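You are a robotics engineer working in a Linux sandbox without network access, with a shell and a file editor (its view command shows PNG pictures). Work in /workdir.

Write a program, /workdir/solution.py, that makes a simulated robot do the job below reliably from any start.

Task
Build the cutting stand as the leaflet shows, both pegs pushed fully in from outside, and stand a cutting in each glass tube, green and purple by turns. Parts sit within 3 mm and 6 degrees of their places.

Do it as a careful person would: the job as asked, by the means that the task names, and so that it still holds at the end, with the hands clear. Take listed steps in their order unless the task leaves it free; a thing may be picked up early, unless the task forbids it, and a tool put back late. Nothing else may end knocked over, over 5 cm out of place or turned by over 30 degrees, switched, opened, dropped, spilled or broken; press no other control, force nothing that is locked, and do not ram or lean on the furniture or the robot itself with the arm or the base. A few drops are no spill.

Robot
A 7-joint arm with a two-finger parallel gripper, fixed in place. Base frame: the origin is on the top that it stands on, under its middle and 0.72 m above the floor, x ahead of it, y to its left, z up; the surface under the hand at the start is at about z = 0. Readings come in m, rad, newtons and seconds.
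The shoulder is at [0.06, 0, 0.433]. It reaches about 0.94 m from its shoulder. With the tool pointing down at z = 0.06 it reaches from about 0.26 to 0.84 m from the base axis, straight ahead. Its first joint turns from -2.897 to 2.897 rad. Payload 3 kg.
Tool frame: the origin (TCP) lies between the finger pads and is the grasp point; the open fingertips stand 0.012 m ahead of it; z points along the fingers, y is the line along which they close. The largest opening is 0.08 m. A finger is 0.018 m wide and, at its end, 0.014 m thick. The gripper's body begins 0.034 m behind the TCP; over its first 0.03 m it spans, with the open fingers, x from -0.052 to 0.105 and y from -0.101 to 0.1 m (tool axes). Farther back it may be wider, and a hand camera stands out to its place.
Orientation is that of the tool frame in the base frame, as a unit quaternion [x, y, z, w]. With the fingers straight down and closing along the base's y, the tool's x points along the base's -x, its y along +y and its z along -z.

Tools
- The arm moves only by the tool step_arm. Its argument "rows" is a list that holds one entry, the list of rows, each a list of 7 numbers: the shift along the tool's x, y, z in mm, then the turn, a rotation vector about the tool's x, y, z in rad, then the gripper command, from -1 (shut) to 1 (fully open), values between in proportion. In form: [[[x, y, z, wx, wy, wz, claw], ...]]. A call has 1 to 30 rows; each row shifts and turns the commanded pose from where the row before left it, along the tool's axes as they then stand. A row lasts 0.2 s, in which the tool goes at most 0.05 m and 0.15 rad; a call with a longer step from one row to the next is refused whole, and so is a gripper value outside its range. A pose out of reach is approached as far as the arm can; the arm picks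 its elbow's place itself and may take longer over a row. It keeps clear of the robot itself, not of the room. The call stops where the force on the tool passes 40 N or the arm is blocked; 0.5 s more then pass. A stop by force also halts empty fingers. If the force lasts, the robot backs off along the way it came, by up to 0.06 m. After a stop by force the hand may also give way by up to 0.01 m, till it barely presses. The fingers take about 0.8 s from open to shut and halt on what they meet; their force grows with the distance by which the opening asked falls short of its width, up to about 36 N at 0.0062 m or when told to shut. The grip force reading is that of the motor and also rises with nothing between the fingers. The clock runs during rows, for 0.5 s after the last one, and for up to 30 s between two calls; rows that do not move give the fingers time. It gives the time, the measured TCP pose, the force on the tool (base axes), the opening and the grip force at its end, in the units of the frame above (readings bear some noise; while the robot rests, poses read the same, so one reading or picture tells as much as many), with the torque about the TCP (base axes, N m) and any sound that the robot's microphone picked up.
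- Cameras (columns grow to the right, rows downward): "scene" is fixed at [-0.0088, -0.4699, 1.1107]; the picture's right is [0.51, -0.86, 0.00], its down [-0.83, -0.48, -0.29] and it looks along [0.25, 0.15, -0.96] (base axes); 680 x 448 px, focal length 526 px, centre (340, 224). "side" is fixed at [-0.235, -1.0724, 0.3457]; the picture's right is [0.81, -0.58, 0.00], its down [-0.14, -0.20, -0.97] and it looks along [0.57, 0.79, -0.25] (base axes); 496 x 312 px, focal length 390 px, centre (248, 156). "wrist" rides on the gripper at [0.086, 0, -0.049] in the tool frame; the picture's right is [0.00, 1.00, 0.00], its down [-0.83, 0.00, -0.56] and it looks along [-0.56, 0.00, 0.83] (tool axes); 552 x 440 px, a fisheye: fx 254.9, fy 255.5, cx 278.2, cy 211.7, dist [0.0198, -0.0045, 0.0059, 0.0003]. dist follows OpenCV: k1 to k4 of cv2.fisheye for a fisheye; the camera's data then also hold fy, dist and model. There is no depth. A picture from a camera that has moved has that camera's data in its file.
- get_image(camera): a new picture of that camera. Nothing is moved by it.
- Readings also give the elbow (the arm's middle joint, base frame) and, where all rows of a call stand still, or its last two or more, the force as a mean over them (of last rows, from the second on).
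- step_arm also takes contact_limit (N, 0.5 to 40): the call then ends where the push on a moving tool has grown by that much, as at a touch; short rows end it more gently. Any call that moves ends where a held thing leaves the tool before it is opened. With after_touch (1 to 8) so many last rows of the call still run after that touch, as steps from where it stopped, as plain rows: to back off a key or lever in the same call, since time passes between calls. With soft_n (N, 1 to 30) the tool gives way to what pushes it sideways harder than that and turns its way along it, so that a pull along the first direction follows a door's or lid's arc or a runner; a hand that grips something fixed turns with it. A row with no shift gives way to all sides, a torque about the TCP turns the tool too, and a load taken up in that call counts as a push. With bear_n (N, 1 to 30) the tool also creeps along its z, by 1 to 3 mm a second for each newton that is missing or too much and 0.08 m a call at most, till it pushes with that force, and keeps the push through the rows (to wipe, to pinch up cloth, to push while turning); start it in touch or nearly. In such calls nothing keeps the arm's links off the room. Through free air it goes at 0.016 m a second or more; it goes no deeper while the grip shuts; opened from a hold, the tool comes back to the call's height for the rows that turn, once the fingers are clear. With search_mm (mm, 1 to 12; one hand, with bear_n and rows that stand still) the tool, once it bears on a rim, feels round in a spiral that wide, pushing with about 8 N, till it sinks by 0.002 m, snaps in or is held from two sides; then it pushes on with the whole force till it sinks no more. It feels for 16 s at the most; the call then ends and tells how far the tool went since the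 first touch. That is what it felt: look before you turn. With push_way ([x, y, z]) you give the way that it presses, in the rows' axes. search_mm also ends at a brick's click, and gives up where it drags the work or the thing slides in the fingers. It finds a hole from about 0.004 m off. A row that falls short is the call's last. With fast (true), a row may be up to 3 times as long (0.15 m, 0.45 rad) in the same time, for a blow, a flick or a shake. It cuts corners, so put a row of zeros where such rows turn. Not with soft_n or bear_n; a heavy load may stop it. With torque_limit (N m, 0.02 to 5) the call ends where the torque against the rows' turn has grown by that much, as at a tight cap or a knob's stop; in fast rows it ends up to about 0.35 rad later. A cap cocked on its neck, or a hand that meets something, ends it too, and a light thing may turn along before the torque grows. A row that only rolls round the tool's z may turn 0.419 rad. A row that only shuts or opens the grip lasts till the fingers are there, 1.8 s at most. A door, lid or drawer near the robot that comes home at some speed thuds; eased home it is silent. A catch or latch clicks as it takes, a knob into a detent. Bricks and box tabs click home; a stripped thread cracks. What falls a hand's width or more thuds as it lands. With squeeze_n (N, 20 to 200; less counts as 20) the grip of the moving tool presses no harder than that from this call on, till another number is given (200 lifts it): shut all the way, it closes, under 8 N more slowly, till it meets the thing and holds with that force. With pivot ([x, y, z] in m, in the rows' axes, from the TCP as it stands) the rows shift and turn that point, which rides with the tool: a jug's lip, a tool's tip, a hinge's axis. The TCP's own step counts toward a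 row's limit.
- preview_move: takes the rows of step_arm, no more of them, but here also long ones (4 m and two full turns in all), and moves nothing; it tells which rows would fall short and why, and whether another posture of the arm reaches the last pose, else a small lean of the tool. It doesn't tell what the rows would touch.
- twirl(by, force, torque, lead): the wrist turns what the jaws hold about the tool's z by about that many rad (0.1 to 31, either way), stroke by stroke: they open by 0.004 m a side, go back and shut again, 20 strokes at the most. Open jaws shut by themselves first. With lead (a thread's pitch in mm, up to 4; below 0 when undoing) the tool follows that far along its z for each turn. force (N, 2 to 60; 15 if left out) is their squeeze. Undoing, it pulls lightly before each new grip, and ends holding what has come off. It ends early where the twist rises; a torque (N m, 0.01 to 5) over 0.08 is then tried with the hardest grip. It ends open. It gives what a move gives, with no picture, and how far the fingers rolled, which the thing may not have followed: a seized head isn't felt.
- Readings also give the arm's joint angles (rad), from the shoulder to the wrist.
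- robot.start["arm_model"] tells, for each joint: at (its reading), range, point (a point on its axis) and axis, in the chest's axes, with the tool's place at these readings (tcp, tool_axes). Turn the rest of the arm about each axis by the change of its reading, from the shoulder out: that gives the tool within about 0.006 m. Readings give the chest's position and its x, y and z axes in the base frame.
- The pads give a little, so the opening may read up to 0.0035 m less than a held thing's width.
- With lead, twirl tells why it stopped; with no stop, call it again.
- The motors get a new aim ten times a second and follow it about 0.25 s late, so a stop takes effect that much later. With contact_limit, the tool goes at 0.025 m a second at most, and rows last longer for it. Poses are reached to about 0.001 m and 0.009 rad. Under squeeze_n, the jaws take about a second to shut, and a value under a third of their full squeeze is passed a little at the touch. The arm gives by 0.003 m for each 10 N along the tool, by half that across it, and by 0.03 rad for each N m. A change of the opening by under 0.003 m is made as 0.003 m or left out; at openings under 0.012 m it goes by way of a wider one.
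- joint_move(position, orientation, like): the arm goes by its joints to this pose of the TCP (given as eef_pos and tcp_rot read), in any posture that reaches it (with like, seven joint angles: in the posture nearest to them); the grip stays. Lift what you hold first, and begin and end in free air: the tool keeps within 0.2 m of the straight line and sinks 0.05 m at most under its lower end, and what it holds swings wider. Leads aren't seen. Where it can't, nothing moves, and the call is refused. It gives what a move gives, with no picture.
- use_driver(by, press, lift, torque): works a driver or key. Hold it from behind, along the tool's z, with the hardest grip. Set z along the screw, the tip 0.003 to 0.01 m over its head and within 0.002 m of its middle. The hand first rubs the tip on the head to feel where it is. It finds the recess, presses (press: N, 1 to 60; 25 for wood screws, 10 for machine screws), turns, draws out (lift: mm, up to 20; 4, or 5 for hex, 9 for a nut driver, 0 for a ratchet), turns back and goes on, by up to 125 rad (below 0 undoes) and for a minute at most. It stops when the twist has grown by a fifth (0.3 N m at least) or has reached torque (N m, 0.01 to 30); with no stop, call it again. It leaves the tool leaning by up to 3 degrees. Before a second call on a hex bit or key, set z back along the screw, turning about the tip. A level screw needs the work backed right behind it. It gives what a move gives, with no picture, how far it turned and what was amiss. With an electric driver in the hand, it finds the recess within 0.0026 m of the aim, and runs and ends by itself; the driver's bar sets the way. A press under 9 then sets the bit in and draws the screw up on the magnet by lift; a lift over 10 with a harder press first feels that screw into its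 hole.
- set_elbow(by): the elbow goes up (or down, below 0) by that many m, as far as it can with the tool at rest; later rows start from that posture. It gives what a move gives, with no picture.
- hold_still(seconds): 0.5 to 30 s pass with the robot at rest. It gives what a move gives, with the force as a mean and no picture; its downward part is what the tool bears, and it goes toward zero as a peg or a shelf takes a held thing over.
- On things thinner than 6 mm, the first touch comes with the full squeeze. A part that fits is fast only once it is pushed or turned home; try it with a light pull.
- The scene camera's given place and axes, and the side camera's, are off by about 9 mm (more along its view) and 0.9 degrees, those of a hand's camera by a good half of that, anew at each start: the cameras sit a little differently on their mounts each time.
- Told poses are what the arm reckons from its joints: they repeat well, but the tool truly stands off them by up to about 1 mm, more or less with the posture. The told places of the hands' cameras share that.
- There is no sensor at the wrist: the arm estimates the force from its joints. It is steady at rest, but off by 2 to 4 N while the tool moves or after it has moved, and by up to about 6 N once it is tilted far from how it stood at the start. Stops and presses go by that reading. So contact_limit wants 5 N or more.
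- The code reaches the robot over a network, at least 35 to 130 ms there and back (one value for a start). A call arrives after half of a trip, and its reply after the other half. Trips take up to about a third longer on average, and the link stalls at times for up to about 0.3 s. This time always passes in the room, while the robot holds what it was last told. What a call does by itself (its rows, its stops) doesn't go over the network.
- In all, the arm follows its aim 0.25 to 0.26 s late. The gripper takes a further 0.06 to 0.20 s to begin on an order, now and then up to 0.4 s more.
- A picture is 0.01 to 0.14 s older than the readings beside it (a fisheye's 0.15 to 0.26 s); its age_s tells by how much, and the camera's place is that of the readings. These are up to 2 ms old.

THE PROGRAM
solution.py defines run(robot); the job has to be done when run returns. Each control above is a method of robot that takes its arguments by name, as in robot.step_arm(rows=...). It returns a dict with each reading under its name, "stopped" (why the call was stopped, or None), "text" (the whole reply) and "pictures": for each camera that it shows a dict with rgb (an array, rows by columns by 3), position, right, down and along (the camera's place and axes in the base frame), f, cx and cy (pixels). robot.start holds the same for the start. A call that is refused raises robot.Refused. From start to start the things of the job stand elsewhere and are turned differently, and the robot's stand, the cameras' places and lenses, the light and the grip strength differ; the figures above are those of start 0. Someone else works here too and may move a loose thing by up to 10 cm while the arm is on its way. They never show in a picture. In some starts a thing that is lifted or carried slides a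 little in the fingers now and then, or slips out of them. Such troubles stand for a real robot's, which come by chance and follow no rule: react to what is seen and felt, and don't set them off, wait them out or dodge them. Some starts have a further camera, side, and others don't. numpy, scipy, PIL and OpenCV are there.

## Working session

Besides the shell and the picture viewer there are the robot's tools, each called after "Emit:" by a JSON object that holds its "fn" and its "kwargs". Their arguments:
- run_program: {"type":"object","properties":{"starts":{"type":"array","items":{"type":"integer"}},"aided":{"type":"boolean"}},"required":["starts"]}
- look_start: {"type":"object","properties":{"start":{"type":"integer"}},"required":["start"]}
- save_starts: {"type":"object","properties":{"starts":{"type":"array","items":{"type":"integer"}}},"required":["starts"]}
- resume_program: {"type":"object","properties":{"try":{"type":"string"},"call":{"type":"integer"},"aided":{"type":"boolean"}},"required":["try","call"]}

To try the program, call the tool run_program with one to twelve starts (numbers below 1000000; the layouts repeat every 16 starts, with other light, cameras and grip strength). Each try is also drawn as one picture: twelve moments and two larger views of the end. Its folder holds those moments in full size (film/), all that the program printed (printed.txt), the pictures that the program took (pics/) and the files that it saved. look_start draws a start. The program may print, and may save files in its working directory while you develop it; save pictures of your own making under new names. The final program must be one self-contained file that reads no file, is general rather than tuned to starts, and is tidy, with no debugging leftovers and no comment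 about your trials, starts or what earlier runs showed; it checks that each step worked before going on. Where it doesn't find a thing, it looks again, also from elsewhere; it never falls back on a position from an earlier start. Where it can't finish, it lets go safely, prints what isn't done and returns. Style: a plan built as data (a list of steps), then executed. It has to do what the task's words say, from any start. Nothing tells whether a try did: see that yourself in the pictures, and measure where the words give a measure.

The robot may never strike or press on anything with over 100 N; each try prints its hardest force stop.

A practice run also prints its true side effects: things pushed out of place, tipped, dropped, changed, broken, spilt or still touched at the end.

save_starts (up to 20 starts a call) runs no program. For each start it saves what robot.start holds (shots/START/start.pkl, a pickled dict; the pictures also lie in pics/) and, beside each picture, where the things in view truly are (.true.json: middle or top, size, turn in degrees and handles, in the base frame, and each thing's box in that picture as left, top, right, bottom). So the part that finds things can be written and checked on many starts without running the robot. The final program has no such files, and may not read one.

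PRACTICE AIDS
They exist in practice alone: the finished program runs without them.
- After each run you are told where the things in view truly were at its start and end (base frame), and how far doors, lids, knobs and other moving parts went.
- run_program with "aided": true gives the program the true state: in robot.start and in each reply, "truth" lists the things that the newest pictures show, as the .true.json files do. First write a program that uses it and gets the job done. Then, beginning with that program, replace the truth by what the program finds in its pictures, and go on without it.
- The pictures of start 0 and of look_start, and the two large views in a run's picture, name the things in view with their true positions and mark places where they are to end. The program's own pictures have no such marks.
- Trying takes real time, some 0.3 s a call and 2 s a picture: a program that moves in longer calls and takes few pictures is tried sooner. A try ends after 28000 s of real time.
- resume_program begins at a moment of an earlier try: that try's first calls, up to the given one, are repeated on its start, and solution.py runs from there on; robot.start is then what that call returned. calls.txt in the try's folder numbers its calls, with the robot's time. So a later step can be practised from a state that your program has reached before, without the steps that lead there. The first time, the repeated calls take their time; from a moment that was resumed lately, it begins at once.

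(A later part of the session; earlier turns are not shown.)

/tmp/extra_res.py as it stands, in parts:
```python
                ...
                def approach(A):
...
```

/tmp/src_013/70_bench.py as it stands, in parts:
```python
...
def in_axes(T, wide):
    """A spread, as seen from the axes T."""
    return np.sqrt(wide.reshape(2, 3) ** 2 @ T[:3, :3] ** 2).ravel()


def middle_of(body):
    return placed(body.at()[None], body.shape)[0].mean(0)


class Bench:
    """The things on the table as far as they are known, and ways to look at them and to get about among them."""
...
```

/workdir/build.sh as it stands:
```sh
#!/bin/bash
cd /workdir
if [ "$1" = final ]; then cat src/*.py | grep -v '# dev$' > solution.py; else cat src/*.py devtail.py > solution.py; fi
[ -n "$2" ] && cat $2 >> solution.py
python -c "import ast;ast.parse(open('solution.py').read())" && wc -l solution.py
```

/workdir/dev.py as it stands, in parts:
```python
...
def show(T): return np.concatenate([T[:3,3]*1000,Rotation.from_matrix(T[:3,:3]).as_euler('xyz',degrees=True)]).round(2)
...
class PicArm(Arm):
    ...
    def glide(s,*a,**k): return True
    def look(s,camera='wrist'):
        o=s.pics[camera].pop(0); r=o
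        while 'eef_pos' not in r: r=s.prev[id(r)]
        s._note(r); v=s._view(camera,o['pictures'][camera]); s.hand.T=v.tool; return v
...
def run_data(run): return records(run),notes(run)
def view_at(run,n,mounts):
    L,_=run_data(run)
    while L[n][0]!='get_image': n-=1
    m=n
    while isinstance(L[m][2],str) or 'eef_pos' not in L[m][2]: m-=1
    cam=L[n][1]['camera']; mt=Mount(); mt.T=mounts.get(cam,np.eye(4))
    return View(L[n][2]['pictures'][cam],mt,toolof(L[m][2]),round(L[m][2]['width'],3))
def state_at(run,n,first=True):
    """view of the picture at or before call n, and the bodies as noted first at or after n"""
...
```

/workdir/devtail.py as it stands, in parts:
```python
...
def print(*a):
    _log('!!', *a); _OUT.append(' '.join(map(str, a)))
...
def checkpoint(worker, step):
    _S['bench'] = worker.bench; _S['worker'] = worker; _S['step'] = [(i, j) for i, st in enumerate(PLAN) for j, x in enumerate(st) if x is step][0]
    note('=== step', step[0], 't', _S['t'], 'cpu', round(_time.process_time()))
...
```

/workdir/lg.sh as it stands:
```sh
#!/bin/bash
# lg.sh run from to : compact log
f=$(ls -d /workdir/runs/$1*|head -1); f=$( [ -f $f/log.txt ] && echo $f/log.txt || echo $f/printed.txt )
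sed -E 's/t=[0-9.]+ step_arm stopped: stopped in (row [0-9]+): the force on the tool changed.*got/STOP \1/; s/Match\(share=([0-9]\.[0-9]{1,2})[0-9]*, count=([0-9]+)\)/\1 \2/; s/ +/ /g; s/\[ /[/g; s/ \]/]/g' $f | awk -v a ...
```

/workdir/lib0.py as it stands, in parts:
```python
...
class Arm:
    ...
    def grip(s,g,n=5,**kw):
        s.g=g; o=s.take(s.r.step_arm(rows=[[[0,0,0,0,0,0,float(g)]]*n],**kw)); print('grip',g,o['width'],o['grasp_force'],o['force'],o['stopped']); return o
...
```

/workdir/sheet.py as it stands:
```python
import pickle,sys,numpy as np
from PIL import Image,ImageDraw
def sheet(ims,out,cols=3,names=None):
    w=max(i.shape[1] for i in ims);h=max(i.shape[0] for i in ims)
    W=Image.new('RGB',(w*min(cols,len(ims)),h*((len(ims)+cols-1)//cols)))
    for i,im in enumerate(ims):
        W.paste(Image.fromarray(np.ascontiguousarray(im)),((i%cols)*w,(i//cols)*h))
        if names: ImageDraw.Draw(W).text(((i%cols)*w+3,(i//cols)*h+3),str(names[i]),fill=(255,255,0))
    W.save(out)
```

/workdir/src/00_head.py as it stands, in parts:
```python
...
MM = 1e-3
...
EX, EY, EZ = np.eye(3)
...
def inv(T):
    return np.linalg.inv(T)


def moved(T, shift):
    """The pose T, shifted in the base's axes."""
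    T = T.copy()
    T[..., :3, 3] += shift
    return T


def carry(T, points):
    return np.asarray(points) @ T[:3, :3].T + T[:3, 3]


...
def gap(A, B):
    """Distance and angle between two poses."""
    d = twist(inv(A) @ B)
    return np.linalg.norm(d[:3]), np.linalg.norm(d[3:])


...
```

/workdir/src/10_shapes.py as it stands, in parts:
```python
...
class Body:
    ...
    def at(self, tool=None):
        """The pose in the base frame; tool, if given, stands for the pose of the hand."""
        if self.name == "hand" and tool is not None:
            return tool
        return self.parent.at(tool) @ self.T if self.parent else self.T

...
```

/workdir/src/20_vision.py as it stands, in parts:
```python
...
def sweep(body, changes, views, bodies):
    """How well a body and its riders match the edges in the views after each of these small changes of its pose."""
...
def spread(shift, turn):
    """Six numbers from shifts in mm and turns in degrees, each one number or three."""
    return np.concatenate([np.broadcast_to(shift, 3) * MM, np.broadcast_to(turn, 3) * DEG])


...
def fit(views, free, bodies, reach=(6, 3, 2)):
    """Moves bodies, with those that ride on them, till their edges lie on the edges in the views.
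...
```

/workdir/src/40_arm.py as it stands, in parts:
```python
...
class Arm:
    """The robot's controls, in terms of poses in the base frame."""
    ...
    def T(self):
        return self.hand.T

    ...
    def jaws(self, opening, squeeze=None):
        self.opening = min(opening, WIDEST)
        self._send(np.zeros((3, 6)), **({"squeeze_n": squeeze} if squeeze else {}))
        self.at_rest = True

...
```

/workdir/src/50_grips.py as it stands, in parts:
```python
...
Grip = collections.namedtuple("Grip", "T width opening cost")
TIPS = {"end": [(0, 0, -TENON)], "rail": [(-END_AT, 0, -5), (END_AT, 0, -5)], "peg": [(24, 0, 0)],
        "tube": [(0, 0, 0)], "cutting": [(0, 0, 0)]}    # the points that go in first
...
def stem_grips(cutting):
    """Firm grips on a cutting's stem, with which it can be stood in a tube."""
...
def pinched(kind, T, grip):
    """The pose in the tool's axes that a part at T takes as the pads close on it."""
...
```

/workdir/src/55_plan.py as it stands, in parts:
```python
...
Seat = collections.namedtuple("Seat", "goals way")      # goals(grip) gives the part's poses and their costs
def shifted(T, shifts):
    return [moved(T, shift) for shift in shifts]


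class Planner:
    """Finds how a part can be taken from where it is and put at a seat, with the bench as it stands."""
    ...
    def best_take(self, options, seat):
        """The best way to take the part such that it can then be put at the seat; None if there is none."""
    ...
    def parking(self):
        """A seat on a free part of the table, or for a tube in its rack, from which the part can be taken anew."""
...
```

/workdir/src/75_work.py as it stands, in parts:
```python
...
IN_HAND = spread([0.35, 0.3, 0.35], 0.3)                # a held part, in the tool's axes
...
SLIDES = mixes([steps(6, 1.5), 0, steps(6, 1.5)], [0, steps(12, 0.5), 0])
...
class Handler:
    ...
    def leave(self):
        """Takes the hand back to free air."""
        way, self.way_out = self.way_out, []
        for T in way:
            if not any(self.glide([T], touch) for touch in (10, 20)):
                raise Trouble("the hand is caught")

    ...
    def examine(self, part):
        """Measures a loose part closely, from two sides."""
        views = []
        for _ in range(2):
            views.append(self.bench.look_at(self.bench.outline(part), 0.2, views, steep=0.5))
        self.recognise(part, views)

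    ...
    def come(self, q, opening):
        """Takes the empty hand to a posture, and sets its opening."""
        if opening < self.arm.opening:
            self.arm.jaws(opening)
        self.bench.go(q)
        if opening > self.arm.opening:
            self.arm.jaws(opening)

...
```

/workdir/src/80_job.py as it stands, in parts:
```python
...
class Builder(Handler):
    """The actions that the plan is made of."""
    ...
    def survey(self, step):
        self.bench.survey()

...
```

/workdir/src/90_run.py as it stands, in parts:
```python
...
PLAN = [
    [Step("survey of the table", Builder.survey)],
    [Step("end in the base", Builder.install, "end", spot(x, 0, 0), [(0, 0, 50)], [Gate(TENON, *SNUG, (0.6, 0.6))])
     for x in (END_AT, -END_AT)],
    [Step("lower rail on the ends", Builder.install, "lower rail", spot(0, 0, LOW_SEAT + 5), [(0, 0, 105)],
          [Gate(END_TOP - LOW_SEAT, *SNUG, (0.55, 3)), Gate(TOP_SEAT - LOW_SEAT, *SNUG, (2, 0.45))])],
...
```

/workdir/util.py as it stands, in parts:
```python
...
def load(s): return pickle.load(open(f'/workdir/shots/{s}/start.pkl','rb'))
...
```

View /workdir/v/ov.png

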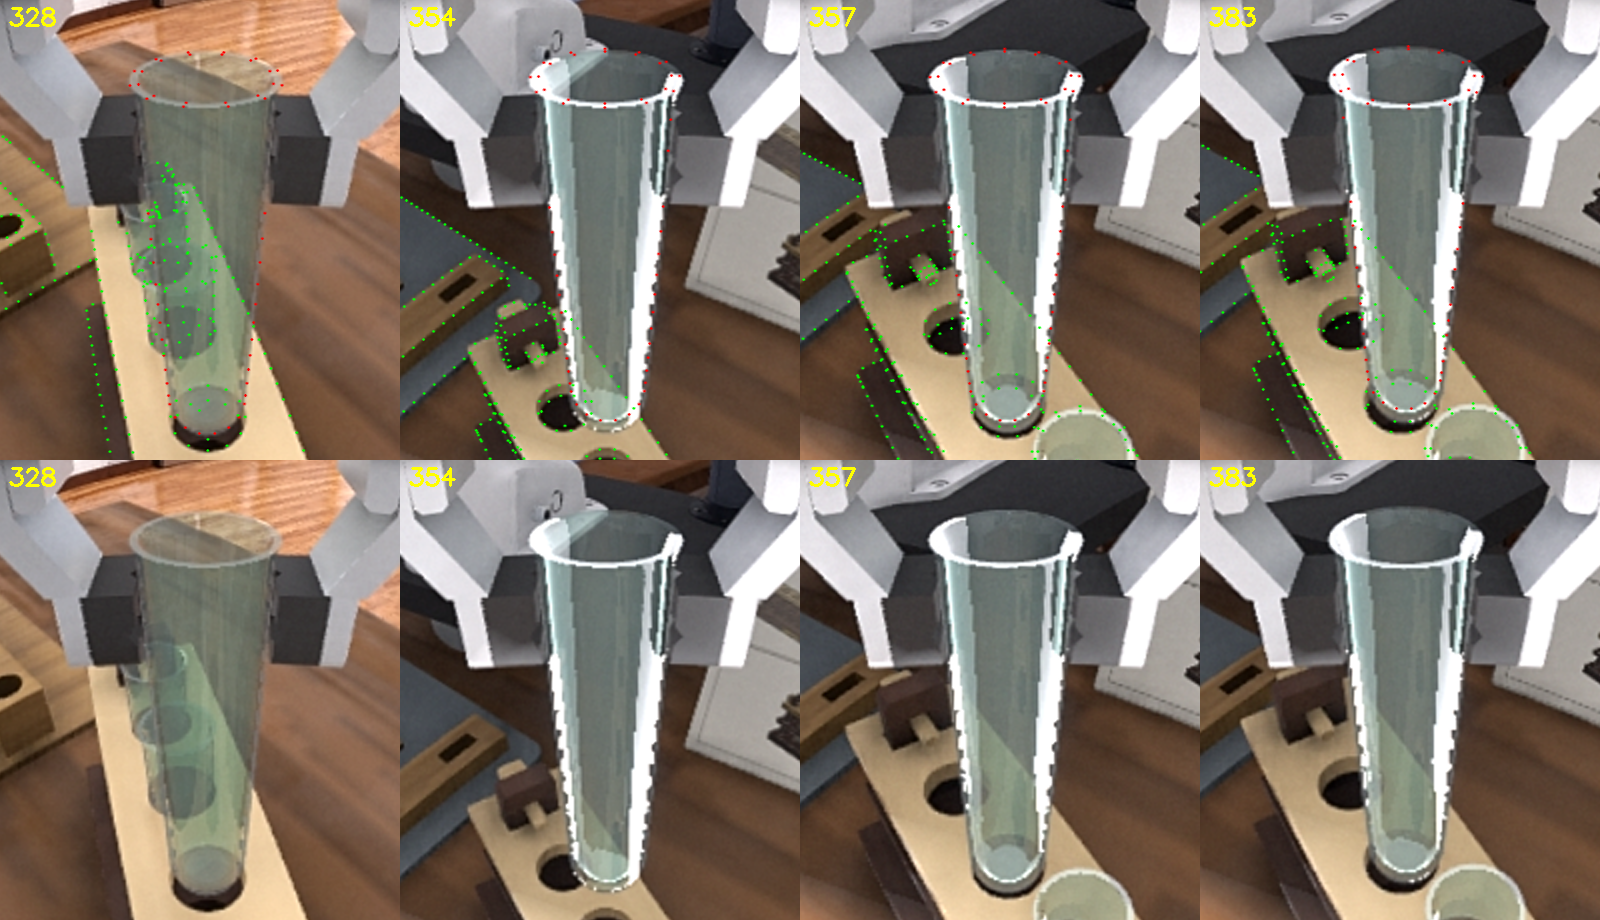

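```bash
cd /workdir && cat > t25.py <<'E'
from dev import *
def held_cases(run,kinds,most=3):
    """(n, view, part riding on the hand at its nominal anchor, bodies, grip)"""
    L,N=run_data(run); anchor=None
    for n,txt,st in N:
        if txt=='width':
            g=Grip(*st['grip']); tool=st['tool']
            c=[b for b in st['bodies'] if b[1] in TIPS]
            b=min(c,key=lambda b:gap(b[3]@g.T,tool)[0]); anchor=pinched(b[1],inv(tool)@b[3],g); k=0
        if txt.strip()=='held' and anchor is not None:
            k+=1
            if k>most or b[1] not in kinds: continue
            m=n
            while L[m][0]!='get_image' or L[m][1]['camera']!='wrist': m-=1
            _,B=state_at(run,n); v=view_at(run,m,st['mounts']); p=[x for x in B if x.par=='hand'][0]; p.T=anchor.copy()
            yield n,k,v,p,B,g
if __name__=='__main__':
  for run in sys.argv[2:]:
    for n,k,v,p,B,g in held_cases(run,sys.argv[1].split(','),2):
        A=p.T.copy(); tip=np.array(TIPS[p.kind][0])*MM
        m0=fit([v],[(p,A,in_axes(A,IN_HAND))],B,(4,3,2,2))[p]; T0=p.T; p.T=A
        J=inv(A)@SLIDES@A; j=J[np.argmax(sweep(p,J,[v],B)*np.linspace(1,.85,len(J)))]; p.T=A@j
        m1=fit([v],[(p,A@j,np.maximum(in_axes(A,IN_HAND),spread(1,.6)))],B,(4,3,2,2))[p]
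        d=np.linalg.norm(carry(p.T,tip)-carry(T0,tip))/MM
        if d>1 : print(run[4:],n,k,p.kind,'%.2f %.2f'%(m0.share,m1.share),m0.count,show(p.T@inv(A))[[0,2,4]],'tip %.1f'%d)
E
time python t25.py tube,peg,end,rail 013_start4 013_start7 013_start9 014_start9 015_start4 015_start9 015_start12 015_start14
```

```text
start4 37 1 end 0.85 0.84 58 [ 0.21 -0.14 -1.05] tip 1.6
start4 40 2 end 0.86 0.84 58 [ 1.59 -0.62 -2.1 ] tip 2.2
start4 79 1 end 0.77 0.81 57 [ 0.98 -0.99 -1.67] tip 1.7
start4 82 2 end 0.75 0.85 57 [ 0.98 -0.92 -1.43] tip 1.3
start4 199 1 peg 0.61 0.79 38 [-1.63  1.27  0.32] tip 1.8
start4 202 2 peg 0.66 0.99 2 [ 1.61  0.2  -1.48] tip 2.0
start4 237 1 peg 0.70 0.85 38 [-1.68  1.3   0.23] tip 1.9
start4 240 2 peg 0.97 0.99 2 [ 1.64  0.26 -1.48] tip 2.0
start4 292 1 tube 0.68 0.67 41 [ 0.8  -1.88 -0.24] tip 1.8
start4 295 2 tube 0.85 0.80 40 [-0.65 -0.31  0.93] tip 1.0
start4 516 2 tube 0.76 0.82 42 [-1.42 -0.26  1.43] tip 1.1
start4 578 1 tube 0.64 0.57 37 [-2.67 -0.44 -1.39] tip 5.2
start4 581 2 tube 0.69 0.86 36 [ 0.22 -1.54 -0.15] tip 1.6
start9 38 1 end 0.91 0.88 69 [-0.86  0.15  1.11] tip 1.2
start9 41 2 end 0.87 0.83 69 [-1.19  0.46  1.37] tip 1.3
start9 62 1 end 0.89 0.86 55 [-0.09 -0.29 -1.17] tip 1.9
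start9 65 2 end 0.87 0.85 55 [-0.05 -0.32 -1.15] tip 1.8
start9 118 1 rail 0.24 0.86 109 [ 0.86  0.22 -9.41] tip 23.5
start9 121 2 rail 0.26 0.89 109 [ 0.78  0.2  -9.33] tip 23.2Traceback (most recent call last):
  File "/workdir/t25.py", line 19, in <module>
    for n,k,v,p,B,g in held_cases(run,sys.argv[1].split(','),2):
                       ~~~~~~~~~~^^^^^^^^^^^^^^^^^^^^^^^^^^^^^^
  File "/workdir/t25.py", line 4, in held_cases
    L,N=run_data(run); anchor=None
        ~~~~~~~~^^^^^
  File "/workdir/dev.py", line 121, in run_data
    def run_data(run): return records(run),notes(run)
                                           ~~~~~^^^^^
  File "/workdir/dev.py", line 116, in notes
    f=open(sorted(glob.glob(f'/workdir/runs/{run}*/notes.pkl'))[0],'rb'); out=[]
           ~~~~~~~~~~~~~~~~~~~~~~~~~~~~~~~~~~~~~~~~~~~~~~~~~~~~^^^
IndexError: list index out of range

real	0m7.727s
user	0m6.292s
sys	0m0.937s
```

```bash
cd /workdir && python t25.py tube,peg,end,rail 015_start4 015_start9 015_start12 015_start14 | awk '$NF>2.0'
```

```text
start4 68 1 end 0.80 0.78 57 [ 0.37 -0.19 -1.34] tip 2.2
start4 75 2 end 0.81 0.87 57 [ 0.57 -0.31 -1.5 ] tip 2.2
start4 190 2 peg 0.98 0.98 4 [-2.92  1.66 -2.99] tip 4.9
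start9 92 1 rail 0.30 0.85 110 [ 0.39  0.17 -8.49] tip 21.1
start9 95 2 rail 0.26 0.87 110 [ 0.33  0.17 -8.44] tip 21.0
start9 175 2 peg 0.99 0.98 4 [-4.46  3.06  4.51] tip 4.7
start9 384 1 tube 0.71 0.80 37 [-3.48  0.24 -0.78] tip 4.9
start12 82 2 end 0.60 0.80 61 [-0.62  0.96 -0.83] tip 2.5
start12 110 1 rail 0.31 0.81 119 [-1.69  1.83  3.35] tip 10.4
start12 113 2 rail 0.27 0.82 119 [-1.62  1.81  3.29] tip 10.1
start12 171 1 rail 0.25 0.85 113 [-0.03  0.45 -6.29] tip 13.4
start12 176 2 rail 0.24 0.87 113 [-0.02  0.43 -6.31] tip 13.5
start12 200 1 peg 0.44 0.53 39 [ 2.6  -1.01  9.63] tip 9.2
start12 203 2 peg 0.50 0.64 21 [ 0.28  0.52 11.9 ] tip 8.3
start12 300 1 peg 0.83 0.92 8 [ 1.27 -2.98 12.09] tip 7.6
start12 303 2 peg 0.89 0.64 8 [ 4.84  1.52 -5.72] tip 3.9
start12 467 1 peg 0.81 0.89 8 [ 1.38 -1.76  4.96] tip 3.5
start12 555 1 tube 0.65 0.63 41 [-3.95  1.74  1.37] tip 2.5
start12 1139 2 tube 0.57 0.51 40 [-5.48 -2.71  3.56] tip 4.4
start12 1250 1 tube 0.43 0.64 40 [ 1.9  -3.42 -8.57] tip 12.3
start12 1253 2 tube 0.49 0.80 40 [-3.96  0.62  0.14] tip 3.8
start14 93 1 rail 0.36 0.95 126 [-1.47  3.06  3.5 ] tip 11.4
start14 96 2 rail 0.33 0.96 126 [-1.49  3.07  3.51] tip 11.4
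start14 145 1 rail 0.52 0.90 119 [-2.08  3.23  1.59] tip 7.3
start14 148 2 rail 0.50 0.89 119 [-2.01  3.33  1.57] tip 7.4
start14 177 1 peg 0.99 0.99 8 [-2.78  1.66 -1.09] tip 3.2
start14 180 2 peg 0.95 0.96 8 [-2.74  1.52 -0.73] tip 3.1
start14 325 1 tube 0.75 0.76 40 [-1.45  0.24 -1.07] tip 3.5
start14 354 1 tube 0.42 0.52 40 [-1.77  0.21 -1.5 ] tip 4.5
start14 357 2 tube 0.58 0.73 40 [-2.28  0.43 -1.14] tip 4.5
```

```bash
cd /workdir && ./lg.sh 015_start9 405 760 | grep -E "===|!!|take|width|STOP|sound|home|inside|sight" | cut -c1-140 | head -90; ls runs/015_start9; grep -i -E "broke|side eff" -r runs/015_start9/*.txt | head
```

```text
[406] take green cutting True 2.2 [-3.72 -3.55 112.04 180. -60. 43.6]
[413] width 0.0032 squeeze 23.0 off [-0.35 0.2 -0.45 0.31 0.09 -0.08]
[426] inside [-7.95 -8.81 -21.17]
[429] home [-11.86 -16.01 1.74]
[432] home [2.43 6.54 0.88]
[437] sight green cutting Match(share=np.float64(0.9347826086956522), count=46) [1.85 9.54 13.57 2.5 -4.9 -8.44]
[440] sight green cutting Match(share=np.float64(0.7619047619047619), count=84) [2.12 11.89 3.75 -0.04 -5.08 14.25]
[440] === step purple cutting in tube 2 t 685.2 cpu 87
[440] take purple cutting True 2.9 [-3.1 -4.1 112.04 180. -60. 52.87]
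[446] take purple cutting True 2.9 [-3.53 -3.74 112.04 180. -60. 46.59]
[452] width 0.0036 squeeze 22.1 off [0.12 -1.06 0.17 0.37 0.31 0.55]
[472] inside [-0.08 -4.39 -20.5]
 [473] STOP row 3 touch F=[-0.5, -2.7, -0.3]
[476] home [-0.98 -3.51 52.1]
 [477] STOP row 1 touch F=[-1.0, 0.8, -2.1]
[480] home [0.19 -4.08 51.83]
 [481] STOP row 1 touch F=[-0.3, -0.9, -1.7]
[484] home [0.14 -4.46 51.33]
[489] sight purple cutting Match(share=np.float64(0.0), count=45) [0.08 -4.45 70.53 -1.77 -0.41 2.04]
[493] sight purple cutting Match(share=np.float64(0.0), count=86) [0.09 -4.44 70.53 -1.77 -0.42 2.04]
[496] sight purple cutting Match(share=np.float64(0.0), count=131) [0.32 -4.52 71.18 -1.68 -0.6 2.94]
!! purple cutting in tube 2: the purple cutting doesn't show on the stand
[496] === step green cutting in tube 3 t 758.5 cpu 98
[508] take green cutting True 4.1 [9.03 -3.11 112.35 180. -75. 160.98]
[514] take green cutting True 4.1 [9.02 -3.13 112.35 180. -75. 160.89]
[519] width 0.0024 squeeze 22.8 off [-0.02 -0.46 0.26 -0.01 0.06 0.26]
!! green cutting in tube 3: the base isn't where it was
[526] === step purple cutting in tube 4 t 811.1 cpu 104
 [561] STOP the held thing left the tool; the commanded pose is now the measured one F=[-1.1, -1.4, -2.0]
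!! purple cutting in tube 4: the green cutting slipped out of the fingers
[579] === step green cutting in tube 5 t 907.7 cpu 124
[591] take green cutting False 6.6 [9.98 -3.01 118.06 22.16 79.73 -175.73]
[598] take green cutting False 6.3 [9.43 -3.23 118.26 33.82 80.4 -166.45]
[603] width 0.0032 squeeze 22.6 off [0.26 -0.67 0.06 0.11 0.1 -0.2]
[626] take green cutting True 2.1 [3.65 1.76 110.87 180. -75. -154.22]
[632] take green cutting True 2.0 [3.66 1.72 110.87 180. -75. -154.81]
[638] width 0.0032 squeeze 23.0 off [0.15 -0.11 0.08 0.09 0.13 -0.16]
[653] inside [-0.56 1.05 -20.58]
[656] home [6.07 9.66 3.]
[659] home [1.39 2.68 -0.78]
[665] sight green cutting Match(share=np.float64(0.8913043478260869), count=46) [-0.96 -3.46 14.01 -4.3 2.39 -5.18]
[669] sight green cutting Match(share=np.float64(0.8354430379746836), count=79) [-1.15 -3.67 2.04 0.72 3.54 -11.34]
[669] === step purple cutting in tube 2 t 1055.7 cpu 143
[669] take purple cutting True 2.5 [-6.55 -4.83 113.77 180. -60. 36.4]
[675] take purple cutting True 2.4 [-6.87 -4.38 113.77 180. -60. 32.51]
[680] width 0.0032 squeeze 22.8 off [-0.24 -0.39 -0.26 -0.06 0.22 -0.2]
[694] inside [0.12 -4.47 -18.8]
[697] home [-0.81 -1.78 0.34]
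[703] sight purple cutting Match(share=np.float64(0.9772727272727273), count=44) [3.94 -2.05 33.98 -3.06 0.91 28.54]
[706] sight purple cutting Match(share=np.float64(0.7380952380952381), count=84) [3.63 -2.7 17.74 -5.71 -1.87 -13.5]
[706] === step green cutting in tube 3 t 1113.8 cpu 149
[706] take green cutting False 5.6 [-5.23 9.9 121.91 -168.25 81.11 129.17]
[714] take green cutting False 5.3 [-6.48 8.24 122.14 -160.32 81.03 147.11]
!! green cutting in tube 3: no free way for the arm
[721] === step purple cutting in tube 4 t 1142.4 cpu 153
[721] take purple cutting True 5.3 [7.98 -1.92 93.72 -180. -45. 166.48]
[727] take purple cutting True 4.5 [10.63 -1.2 108.22 180. 45. -6.46]
[732] width 0.0032 squeeze 23.2 off [0.35 0.08 -0.3 0.08 -0.15 -0.07]
[745] inside [1.21 -0.32 -19.35]
[748] home [-1.93 -1.07 0.05]
[755] sight purple cutting Match(share=np.float64(0.9130434782608695), count=46) [2.92 -5.39 35.73 -2.4 -7.44 -41.39]
[758] sight purple cutting Match(share=np.float64(0.7469879518072289), count=83) [2.26 -7.1 23.81 -0.84 -7.76 -40.35]
[758] === step green cutting in tube 3 t 1203.0 cpu 160
[758] take green cutting False 5.3 [-6.48 8.24 122.14 -160.32 81.03 147.11]
calls.txt
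film
film.png
log.txt
notes.pkl
pics
printed.txt
rec.pkl
solution.py
```

```bash
cd /workdir && cat /tmp/e1.py; cat runs/016_start9/log.txt | tail -12
```

```text
def _run(robot):
    w = Builder(Bench(Arm(robot))); b = w.bench; arm = w.arm
    checkpoint(w, PLAN[0][0]); b.survey()
    cuts = [p for p in b.bodies if p.kind == 'cutting']
    k0 = int(abs(robot.start['pictures']['scene']['f']) * 1000) % 3
    res = []
    for k, c in enumerate(cuts):
        try:
            pl = Planner(b, c)
            opts = [g for g in stem_grips(c) if g.T[2, 3] < 0.1 and abs(g.T[2, 2]) < 0.6]
            if not pl.best_take(opts, pl.parking()): continue
            w.examine(c); pl = Planner(b, c)
            opts = [g for g in stem_grips(c) if g.T[2, 3] < 0.1 and abs(g.T[2, 2]) < 0.6]
            take = pl.best_take(opts, pl.parking())
            if not take: continue
            w.come(take.q, 0.016); tool = c.at() @ take.grip.T
            w.glide(shifted(tool, take.approach + [0 * EZ]), 10)
            t = 'ABC'[(k + k0) % 3]; trace = []
            if t == 'A': arm.jaws(0, 20)
            if t == 'B': arm.jaws(0.004, 200)
            if t == 'C': arm.jaws(0, 200)
            for _ in range(2):
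                trace += [arm.width * 1000, arm.squeeze]; arm._send(np.zeros((4, 6)))
            res.append(f'{t} {c.colour[0]} at {middle_of(c)[:3].round(2)} up {c.at()[2,2]:.1f} {np.array(trace).round(1)} F {arm.force}')
            arm.look(); arm.jaws(0.016, 200)
            w.way_out = shifted(tool, take.approach[::-1]); w.leave()
        except Trouble as e:
            res.append(str(e))
    _bi.print('\n'.join(res))
[0] === step survey of the table t 0 cpu 1
[33] recognise green cutting Match(share=np.float64(0.9850746268656716), count=67) [ 3.93  0.51 -0.14  0.16 -1.45  1.24]
[41] recognise green cutting Match(share=np.float64(1.0), count=92) [-2.37 -0.03  0.43 -0.21  1.12  2.5 ]
```

```bash
cd /workdir && python - <<'E'
import pickle
m={}
for s,t in ((4,'A'),(5,'A'),(7,'B'),(9,'B'),(12,'C'),(14,'D'),(1,'D')):
    d=pickle.load(open(f'shots/{s}/start.pkl','rb')); m[round(d['pictures']['scene']['f'],1)]=t
print(m)
open('/tmp/e1.py','w').write('''
def _run(robot):
    w = Builder(Bench(Arm(robot))); b = w.bench; arm = w.arm
    checkpoint(w, PLAN[0][0]); b.survey()
    cuts = [p for p in b.bodies if p.kind == 'cutting']
    t = %r[round(robot.start['pictures']['scene']['f'], 1)]
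    res = [t]
    for k, c in enumerate(cuts):
        try:
            anywhere = lambda: Seat(lambda grip: ([c.at()], [0.0]), [0.002 * EZ])
            pl = Planner(b, c)
            if not pl.best_take(stem_grips(c), pl.parking()): continue
            w.examine(c); pl = Planner(b, c)
            take = pl.best_take(stem_grips(c), pl.parking())
            if not take: continue
            w.come(take.q, 0.016); tool = c.at() @ take.grip.T
            w.glide(shifted(tool, take.approach + [0 * EZ]), 10)
            trace = []
            if t in 'AD': arm.jaws(0, 20)
            if t == 'B': arm.jaws(0.0035, 200)
            if t == 'C': arm.jaws(0, 200)
            trace += [arm.width * 1000, arm.squeeze]
            if t in 'BD':
                up = 0.03 if c.at()[2, 2] > 0.7 else take.lift[0][2]
                arm.glide([moved(tool, up * EZ)], touch=12, rest=True); arm.look()
                trace += [arm.width * 1000, arm.squeeze]
                arm.glide([moved(tool, 0.001 * EZ)], touch=7, rest=True)
            res.append(f'{c.colour[0]} {middle_of(c)[:2].round(2)} up {c.at()[2,2]:.1f} z {take.grip.T[2,3]*1000:.0f} {np.array(trace).round(1)}')
            arm.look(); arm.jaws(0.016, 200)
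            w.way_out = shifted(tool, take.approach[::-1]); w.leave()
        except Trouble as e:
            res.append(str(e))
    _bi.print(' | '.join(res))
''' % m)
E
./build.sh dev /tmp/e1.py
```

```text
{496.6: 'A', 486.5: 'A', 565.7: 'B', 527.0: 'B', 597.0: 'C', 615.4: 'D', 537.7: 'D'}
2345 solution.py
```

Emit:
{"fn": "run_program", "kwargs": {"starts": [4,5,7,9,12,14,1]}}

```text
start 4: the program ran to its end; ended at 138 s after 58 calls; force stops 0; side effects: none; picture: runs/017_start4/film.png
truly, at the start (base frame, m): cutting stand base middle [0.334, 0.34, 0.011], turned 100.0 degrees; stand end middle [0.185, 0.098, 0.067], turned 92.0 degrees; cross peg middle [0.382, 0.103, 0.015], turned -59.0 degrees; stand end middle [0.265, 0.101, 0.067], turned 92.0 degrees; cross peg middle [0.337, 0.102, 0.015], turned -59.0 degrees; lower rail middle [0.272, 0.011, 0.02], turned -178.0 degrees; top rail middle [0.275, -0.076, 0.02], turned -178.0 degrees; glass tube middle [0.335, 0.59, 0.066], turned 90.0 degrees; mint cutting middle [0.226, 0.624, 0.071], turned -142.0 degrees; glass tube middle [0.335, 0.64, 0.066], turned 90.0 degrees; inch plant cutting middle [0.136, 0.747, 0.012], turned -63.0 degrees; glass tube middle [0.335, 0.69, 0.066], turned 90.0 degrees; mint cutting middle [0.221, 0.642, 0.086], turned 93.0 degrees; glass tube middle [0.335, 0.74, 0.066], turned 90.0 degrees; inch plant cutting middle [0.218, 0.789, 0.086], turned 90.0 degrees; glass tube middle [0.335, 0.79, 0.066], turned 90.0 degrees
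truly, at the end (base frame, m): cutting stand base middle [0.334, 0.34, 0.011], turned 100.0 degrees; stand end middle [0.185, 0.098, 0.067], turned 92.0 degrees; cross peg middle [0.382, 0.103, 0.015], turned -59.0 degrees; stand end middle [0.265, 0.101, 0.067], turned 92.0 degrees; cross peg middle [0.337, 0.102, 0.015], turned -59.0 degrees; lower rail middle [0.272, 0.011, 0.02], turned -178.0 degrees; top rail middle [0.275, -0.076, 0.02], turned -178.0 degrees; glass tube middle [0.335, 0.59, 0.066], turned 90.0 degrees; mint cutting middle [0.227, 0.624, 0.071], turned -142.0 degrees; glass tube middle [0.335, 0.64, 0.066], turned 90.0 degrees; inch plant cutting middle [0.137, 0.746, 0.012], turned -63.0 degrees; glass tube middle [0.335, 0.69, 0.066], turned 90.0 degrees; mint cutting middle [0.222, 0.642, 0.086], turned 90.0 degrees; glass tube middle [0.335, 0.74, 0.066], turned 90.0 degrees; inch plant cutting middle [0.218, 0.789, 0.086], turned 90.0 degrees; glass tube middle [0.335, 0.79, 0.066], turned 90.0 degrees
A | g [0.22 0.64] up 1.0 z 116 [ 3.  20.1] | p [0.1  0.73] up 0.0 z 112 [ 3.  19.1]
0 messages; last:  real 205

start 5: the program ran to its end; ended at 182 s after 85 calls; force stops 0; side effects: none; picture: runs/017_start5/film.png
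truly, at the start (base frame, m): cutting stand base middle [0.409, -0.316, 0.011], turned -1.0 degrees; stand end middle [0.187, -0.194, 0.067], turned 1.0 degrees; cross peg middle [0.189, -0.391, 0.015], turned -150.0 degrees; stand end middle [0.188, -0.274, 0.067], turned 1.0 degrees; cross peg middle [0.188, -0.346, 0.015], turned -150.0 degrees; lower rail middle [0.098, -0.281, 0.02], turned 91.0 degrees; top rail middle [0.011, -0.282, 0.02], turned 91.0 degrees; glass tube middle [0.64, -0.335, 0.066], turned 0.0 degrees; mint cutting middle [0.59, -0.231, 0.014], turned 22.0 degrees; glass tube middle [0.69, -0.335, 0.066], turned 0.0 degrees; inch plant cutting middle [0.789, -0.218, 0.086], turned 0.0 degrees; glass tube middle [0.74, -0.335, 0.066], turned 0.0 degrees; mint cutting middle [0.639, -0.135, 0.014], turned -106.0 degrees; glass tube middle [0.79, -0.335, 0.066], turned 0.0 degrees; inch plant cutting middle [0.839, -0.218, 0.086], turned 0.0 degrees; glass tube middle [0.84, -0.335, 0.066], turned 0.0 degrees
truly, at the end (base frame, m): cutting stand base middle [0.409, -0.316, 0.011], turned -1.0 degrees; stand end middle [0.187, -0.194, 0.067], turned 1.0 degrees; cross peg middle [0.189, -0.391, 0.015], turned -150.0 degrees; stand end middle [0.188, -0.274, 0.067], turned 1.0 degrees; cross peg middle [0.188, -0.346, 0.015], turned -150.0 degrees; lower rail middle [0.098, -0.281, 0.02], turned 91.0 degrees; top rail middle [0.011, -0.282, 0.02], turned 91.0 degrees; glass tube middle [0.64, -0.335, 0.066], turned 0.0 degrees; mint cutting middle [0.589, -0.232, 0.014], turned 23.0 degrees; glass tube middle [0.69, -0.335, 0.066], turned 0.0 degrees; inch plant cutting middle [0.789, -0.217, 0.086], turned 1.0 degrees; glass tube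 middle [0.74, -0.335, 0.066], turned 0.0 degrees; mint cutting middle [0.638, -0.134, 0.014], turned -112.0 degrees; glass tube middle [0.79, -0.335, 0.066], turned 0.0 degrees; inch plant cutting middle [0.839, -0.218, 0.086], turned 0.0 degrees; glass tube middle [0.84, -0.335, 0.066], turned 0.0 degrees
A | g [ 0.58 -0.19] up 0.1 z 112 [ 3.6 21.5] | g [ 0.6  -0.11] up 0.0 z 120 [ 3.6 20.6] | g [ 0.73 -0.11] up 0.0 z 112 [ 2.9 20.2] | p [ 0.79 -0.22] up 1.0 z 112 [ 3.4 19.3]
0 messages; last:  real 235

start 7: the program ran to its end; ended at 188 s after 82 calls; force stops 0; side effects: none; picture: runs/017_start7/film.png
truly, at the start (base frame, m): cutting stand base middle [0.346, 0.054, 0.011], turned -139.0 degrees; stand end middle [0.613, 0.14, 0.067], turned -137.0 degrees; cross peg middle [0.48, 0.286, 0.015], turned 72.0 degrees; stand end middle [0.559, 0.199, 0.067], turned -137.0 degrees; cross peg middle [0.511, 0.253, 0.015], turned 72.0 degrees; lower rail middle [0.621, 0.264, 0.02], turned -47.0 degrees; top rail middle [0.685, 0.323, 0.02], turned -47.0 degrees; glass tube middle [0.194, -0.12, 0.066], turned -135.0 degrees; mint cutting middle [0.36, -0.255, 0.013], turned -139.0 degrees; glass tube middle [0.158, -0.156, 0.066], turned -135.0 degrees; inch plant cutting middle [0.171, -0.309, 0.086], turned -135.0 degrees; glass tube middle [0.123, -0.191, 0.066], turned -135.0 degrees; mint cutting middle [0.305, -0.313, 0.013], turned 174.0 degrees; glass tube middle [0.088, -0.226, 0.066], turned -135.0 degrees; inch plant cutting middle [0.1, -0.327, 0.013], turned 129.0 degrees; glass tube middle [0.053, -0.262, 0.066], turned -135.0 degrees
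truly, at the end (base frame, m): cutting stand base middle [0.346, 0.054, 0.011], turned -139.0 degrees; stand end middle [0.613, 0.14, 0.067], turned -137.0 degrees; cross peg middle [0.48, 0.286, 0.015], turned 72.0 degrees; stand end middle [0.559, 0.199, 0.067], turned -137.0 degrees; cross peg middle [0.511, 0.253, 0.015], turned 72.0 degrees; lower rail middle [0.621, 0.264, 0.02], turned -47.0 degrees; top rail middle [0.685, 0.323, 0.02], turned -47.0 degrees; glass tube middle [0.194, -0.12, 0.066], turned -135.0 degrees; mint cutting middle [0.36, -0.255, 0.013], turned -139.0 degrees; glass tube middle [0.158, -0.156, 0.066], turned -135.0 degrees; inch plant cutting middle [0.171, -0.309, 0.086], turned -135.0 degrees; glass tube middle [0.123, -0.191, 0.066], turned -135.0 degrees; mint cutting middle [0.304, -0.311, 0.013], turned 173.0 degrees; glass tube middle [0.088, -0.226, 0.066], turned -135.0 degrees; inch plant cutting middle [0.1, -0.327, 0.013], turned 129.0 degrees; glass tube middle [0.053, -0.262, 0.066], turned -135.0 degrees
B | no free way for the arm | no free way for the arm | g [ 0.29 -0.27] up 0.1 z 120 [ 3.8 17.   3.5 15.7] | the arm was stopped on its way: the arm was blocked (hand on something outside); the commanded pose is now the measured one
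0 messages; last:  real 239

start 9: the program ran to its end; ended at 159 s after 79 calls; force stops 0; side effects: none; picture: runs/017_start9/film.png
truly, at the start (base frame, m): cutting stand base middle [0.339, 0.368, 0.011], turned 106.0 degrees; stand end middle [0.2, 0.138, 0.067], turned 94.0 degrees; cross peg middle [0.396, 0.149, 0.015], turned -57.0 degrees; stand end middle [0.279, 0.143, 0.067], turned 94.0 degrees; cross peg middle [0.351, 0.147, 0.015], turned -57.0 degrees; lower rail middle [0.29, 0.054, 0.02], turned -176.0 degrees; top rail middle [0.296, -0.033, 0.02], turned -176.0 degrees; glass tube middle [0.335, 0.59, 0.066], turned 90.0 degrees; mint cutting middle [0.22, 0.553, 0.011], turned 76.0 degrees; glass tube middle [0.335, 0.64, 0.066], turned 90.0 degrees; inch plant cutting middle [0.221, 0.738, 0.086], turned 91.0 degrees; glass tube middle [0.335, 0.69, 0.066], turned 90.0 degrees; mint cutting middle [0.132, 0.661, 0.013], turned 131.0 degrees; glass tube middle [0.335, 0.74, 0.066], turned 90.0 degrees; inch plant cutting middle [0.267, 0.789, 0.039], turned -163.0 degrees; glass tube middle [0.335, 0.79, 0.066], turned 90.0 degrees
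truly, at the end (base frame, m): cutting stand base middle [0.339, 0.368, 0.011], turned 106.0 degrees; stand end middle [0.2, 0.138, 0.067], turned 94.0 degrees; cross peg middle [0.396, 0.149, 0.015], turned -57.0 degrees; stand end middle [0.279, 0.143, 0.067], turned 94.0 degrees; cross peg middle [0.351, 0.147, 0.015], turned -57.0 degrees; lower rail middle [0.29, 0.054, 0.02], turned -176.0 degrees; top rail middle [0.296, -0.033, 0.02], turned -176.0 degrees; glass tube middle [0.335, 0.59, 0.066], turned 90.0 degrees; mint cutting middle [0.221, 0.553, 0.011], turned 76.0 degrees; glass tube middle [0.335, 0.64, 0.066], turned 90.0 degrees; inch plant cutting middle [0.221, 0.738, 0.086], turned 91.0 degrees; glass tube middle [0.335, 0.69, 0.066], turned 90.0 degrees; mint cutting middle [0.132, 0.66, 0.013], turned 130.0 degrees; glass tube middle [0.335, 0.74, 0.066], turned 90.0 degrees; inch plant cutting middle [0.267, 0.789, 0.039], turned -163.0 degrees; glass tube middle [0.335, 0.79, 0.066], turned 90.0 degrees
B | g [0.22 0.69] up 1.0 z 112 [ 3.2 21.4  2.8 20.8] | g [0.15 0.7 ] up 0.1 z 94 [4.4 2.  4.4 1.6] | g [0.26 0.55] up 0.1 z 112 [4.4 3.4 4.4 3.2]
0 messages; last:  real 223

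start 12: the program ran to its end; ended at 157 s after 73 calls; force stops 0; side effects: cs cutting3 broken; cs cutting4 broken; picture: runs/017_start12/film.png
truly, at the start (base frame, m): cutting stand base middle [0.328, 0.378, 0.011], turned 76.0 degrees; stand end middle [0.218, 0.131, 0.067], turned 85.0 degrees; cross peg middle [0.414, 0.115, 0.015], turned -65.0 degrees; stand end middle [0.297, 0.125, 0.067], turned 85.0 degrees; cross peg middle [0.369, 0.118, 0.015], turned -65.0 degrees; lower rail middle [0.295, 0.035, 0.02], turned 175.0 degrees; top rail middle [0.288, -0.052, 0.02], turned 175.0 degrees; glass tube middle [0.335, 0.59, 0.066], turned 90.0 degrees; mint cutting middle [0.129, 0.463, 0.009], turned 138.0 degrees; glass tube middle [0.335, 0.64, 0.066], turned 90.0 degrees; inch plant cutting middle [0.143, 0.684, 0.027], turned 169.0 degrees; glass tube middle [0.335, 0.69, 0.066], turned 90.0 degrees; mint cutting middle [0.132, 0.669, 0.013], turned 129.0 degrees; glass tube middle [0.335, 0.74, 0.066], turned 90.0 degrees; inch plant cutting middle [0.178, 0.84, 0.013], turned -50.0 degrees; glass tube middle [0.335, 0.79, 0.066], turned 90.0 degrees
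truly, at the end (base frame, m): cutting stand base middle [0.328, 0.378, 0.011], turned 76.0 degrees; stand end middle [0.218, 0.131, 0.067], turned 85.0 degrees; cross peg middle [0.414, 0.115, 0.015], turned -65.0 degrees; stand end middle [0.297, 0.125, 0.067], turned 85.0 degrees; cross peg middle [0.369, 0.118, 0.015], turned -65.0 degrees; lower rail middle [0.295, 0.035, 0.02], turned 175.0 degrees; top rail middle [0.288, -0.052, 0.02], turned 175.0 degrees; glass tube middle [0.335, 0.59, 0.066], turned 90.0 degrees; mint cutting middle [0.131, 0.461, 0.009], turned 134.0 degrees; glass tube middle [0.335, 0.64, 0.066], turned 90.0 degrees; inch plant cutting middle [0.139, 0.673, 0.026], turned 172.0 degrees; glass tube middle [0.335, 0.69, 0.066], turned 90.0 degrees; mint cutting middle [0.132, 0.67, 0.013], turned 129.0 degrees; glass tube middle [0.335, 0.74, 0.066], turned 90.0 degrees; inch plant cutting middle [0.178, 0.84, 0.013], turned -48.0 degrees; glass tube middle [0.335, 0.79, 0.066], turned 90.0 degrees
C | g [0.15 0.53] up -0.1 z 106 [ 2.2 44.1] | g [0.15 0.5 ] up 0.1 z 102 [ 3.6 43.7] | p [0.16 0.8 ] up 0.2 z 115 [ 2.2 44.2]
0 messages; last:  real 226

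start 14: the program ran to its end; ended at 106 s after 43 calls; force stops 0; side effects: none; picture: runs/017_start14/film.png
truly, at the start (base frame, m): cutting stand base middle [0.337, 0.39, 0.011], turned 65.0 degrees; stand end middle [0.227, 0.131, 0.067], turned 85.0 degrees; cross peg middle [0.423, 0.112, 0.015], turned -66.0 degrees; stand end middle [0.306, 0.124, 0.067], turned 85.0 degrees; cross peg middle [0.378, 0.116, 0.015], turned -66.0 degrees; lower rail middle [0.303, 0.034, 0.02], turned 175.0 degrees; top rail middle [0.295, -0.053, 0.02], turned 175.0 degrees; glass tube middle [0.335, 0.59, 0.066], turned 90.0 degrees; mint cutting middle [0.213, 0.55, 0.013], turned 81.0 degrees; glass tube middle [0.335, 0.64, 0.066], turned 90.0 degrees; inch plant cutting middle [0.218, 0.739, 0.086], turned 90.0 degrees; glass tube middle [0.335, 0.69, 0.066], turned 90.0 degrees; mint cutting middle [0.218, 0.64, 0.086], turned 90.0 degrees; glass tube middle [0.335, 0.74, 0.066], turned 90.0 degrees; inch plant cutting middle [0.05, 0.758, 0.008], turned -125.0 degrees; glass tube middle [0.335, 0.79, 0.066], turned 90.0 degrees
truly, at the end (base frame, m): cutting stand base middle [0.337, 0.39, 0.011], turned 65.0 degrees; stand end middle [0.227, 0.131, 0.067], turned 85.0 degrees; cross peg middle [0.423, 0.112, 0.015], turned -66.0 degrees; stand end middle [0.306, 0.124, 0.067], turned 85.0 degrees; cross peg middle [0.378, 0.116, 0.015], turned -66.0 degrees; lower rail middle [0.303, 0.034, 0.02], turned 175.0 degrees; top rail middle [0.295, -0.053, 0.02], turned 175.0 degrees; glass tube middle [0.335, 0.59, 0.066], turned 90.0 degrees; mint cutting middle [0.213, 0.55, 0.013], turned 81.0 degrees; glass tube middle [0.335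, 0.64, 0.066], turned 90.0 degrees; inch plant cutting middle [0.218, 0.739, 0.086], turned 90.0 degrees; glass tube middle [0.335, 0.69, 0.066], turned 90.0 degrees; mint cutting middle [0.217, 0.642, 0.086], turned 86.0 degrees; glass tube middle [0.335, 0.74, 0.066], turned 90.0 degrees; inch plant cutting middle [0.05, 0.758, 0.008], turned -125.0 degrees; glass tube middle [0.335, 0.79, 0.066], turned 90.0 degrees
D | g [0.22 0.64] up 1.0 z 116 [ 3.1 18.8  3.1 18.5]
0 messages; last:  real 179

start 1: the program ran to its end; ended at 213 s after 97 calls; force stops 0; side effects: none; picture: runs/017_start1/film.png
truly, at the start (base frame, m): cutting stand base middle [0.556, 0.071, 0.011], turned 50.0 degrees; stand end middle [0.293, -0.028, 0.067], turned 32.0 degrees; cross peg middle [0.396, -0.196, 0.015], turned -119.0 degrees; stand end middle [0.335, -0.096, 0.067], turned 32.0 degrees; cross peg middle [0.372, -0.158, 0.015], turned -119.0 degrees; lower rail middle [0.261, -0.148, 0.02], turned 122.0 degrees; top rail middle [0.187, -0.194, 0.02], turned 122.0 degrees; glass tube middle [0.689, 0.216, 0.066], turned 45.0 degrees; mint cutting middle [0.545, 0.285, 0.009], turned 15.0 degrees; glass tube middle [0.725, 0.251, 0.066], turned 45.0 degrees; inch plant cutting middle [0.652, 0.485, 0.011], turned -51.0 degrees; glass tube middle [0.76, 0.287, 0.066], turned 45.0 degrees; mint cutting middle [0.642, 0.334, 0.086], turned 45.0 degrees; glass tube middle [0.795, 0.322, 0.066], turned 45.0 degrees; inch plant cutting middle [0.697, 0.424, 0.056], turned -171.0 degrees; glass tube middle [0.831, 0.357, 0.066], turned 45.0 degrees
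truly, at the end (base frame, m): cutting stand base middle [0.556, 0.071, 0.011], turned 50.0 degrees; stand end middle [0.293, -0.028, 0.067], turned 32.0 degrees; cross peg middle [0.396, -0.196, 0.015], turned -119.0 degrees; stand end middle [0.335, -0.096, 0.067], turned 32.0 degrees; cross peg middle [0.372, -0.158, 0.015], turned -119.0 degrees; lower rail middle [0.261, -0.148, 0.02], turned 122.0 degrees; top rail middle [0.187, -0.194, 0.02], turned 122.0 degrees; glass tube middle [0.691, 0.215, 0.066], turned 45.0 degrees; mint cutting middle [0.544, 0.285, 0.009], turned 15.0 degrees; glass tube middle [0.726, 0.25, 0.066], turned 45.0 degrees; inch plant cutting middle [0.652, 0.485, 0.011], turned -51.0 degrees; glass tube middle [0.761, 0.286, 0.066], turned 45.0 degrees; mint cutting middle [0.643, 0.334, 0.086], turned 32.0 degrees; glass tube middle [0.796, 0.321, 0.066], turned 45.0 degrees; inch plant cutting middle [0.697, 0.424, 0.055], turned -172.0 degrees; glass tube middle [0.832, 0.357, 0.066], turned 45.0 degrees
D | g [0.64 0.33] up 1.0 z 112 [ 3.4 18.7  3.4 17.2] | g [0.57 0.25] up 0.1 z 115 [ 3.  19.1  3.  18.7] | p [0.68 0.46] up -0.4 z 116 [ 2.7 18.7  2.7 18.8] | p [0.62 0.45] up 0.1 z 116 [ 3.4 19.   3.  18.2]
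0 messages; last:  real 273
```

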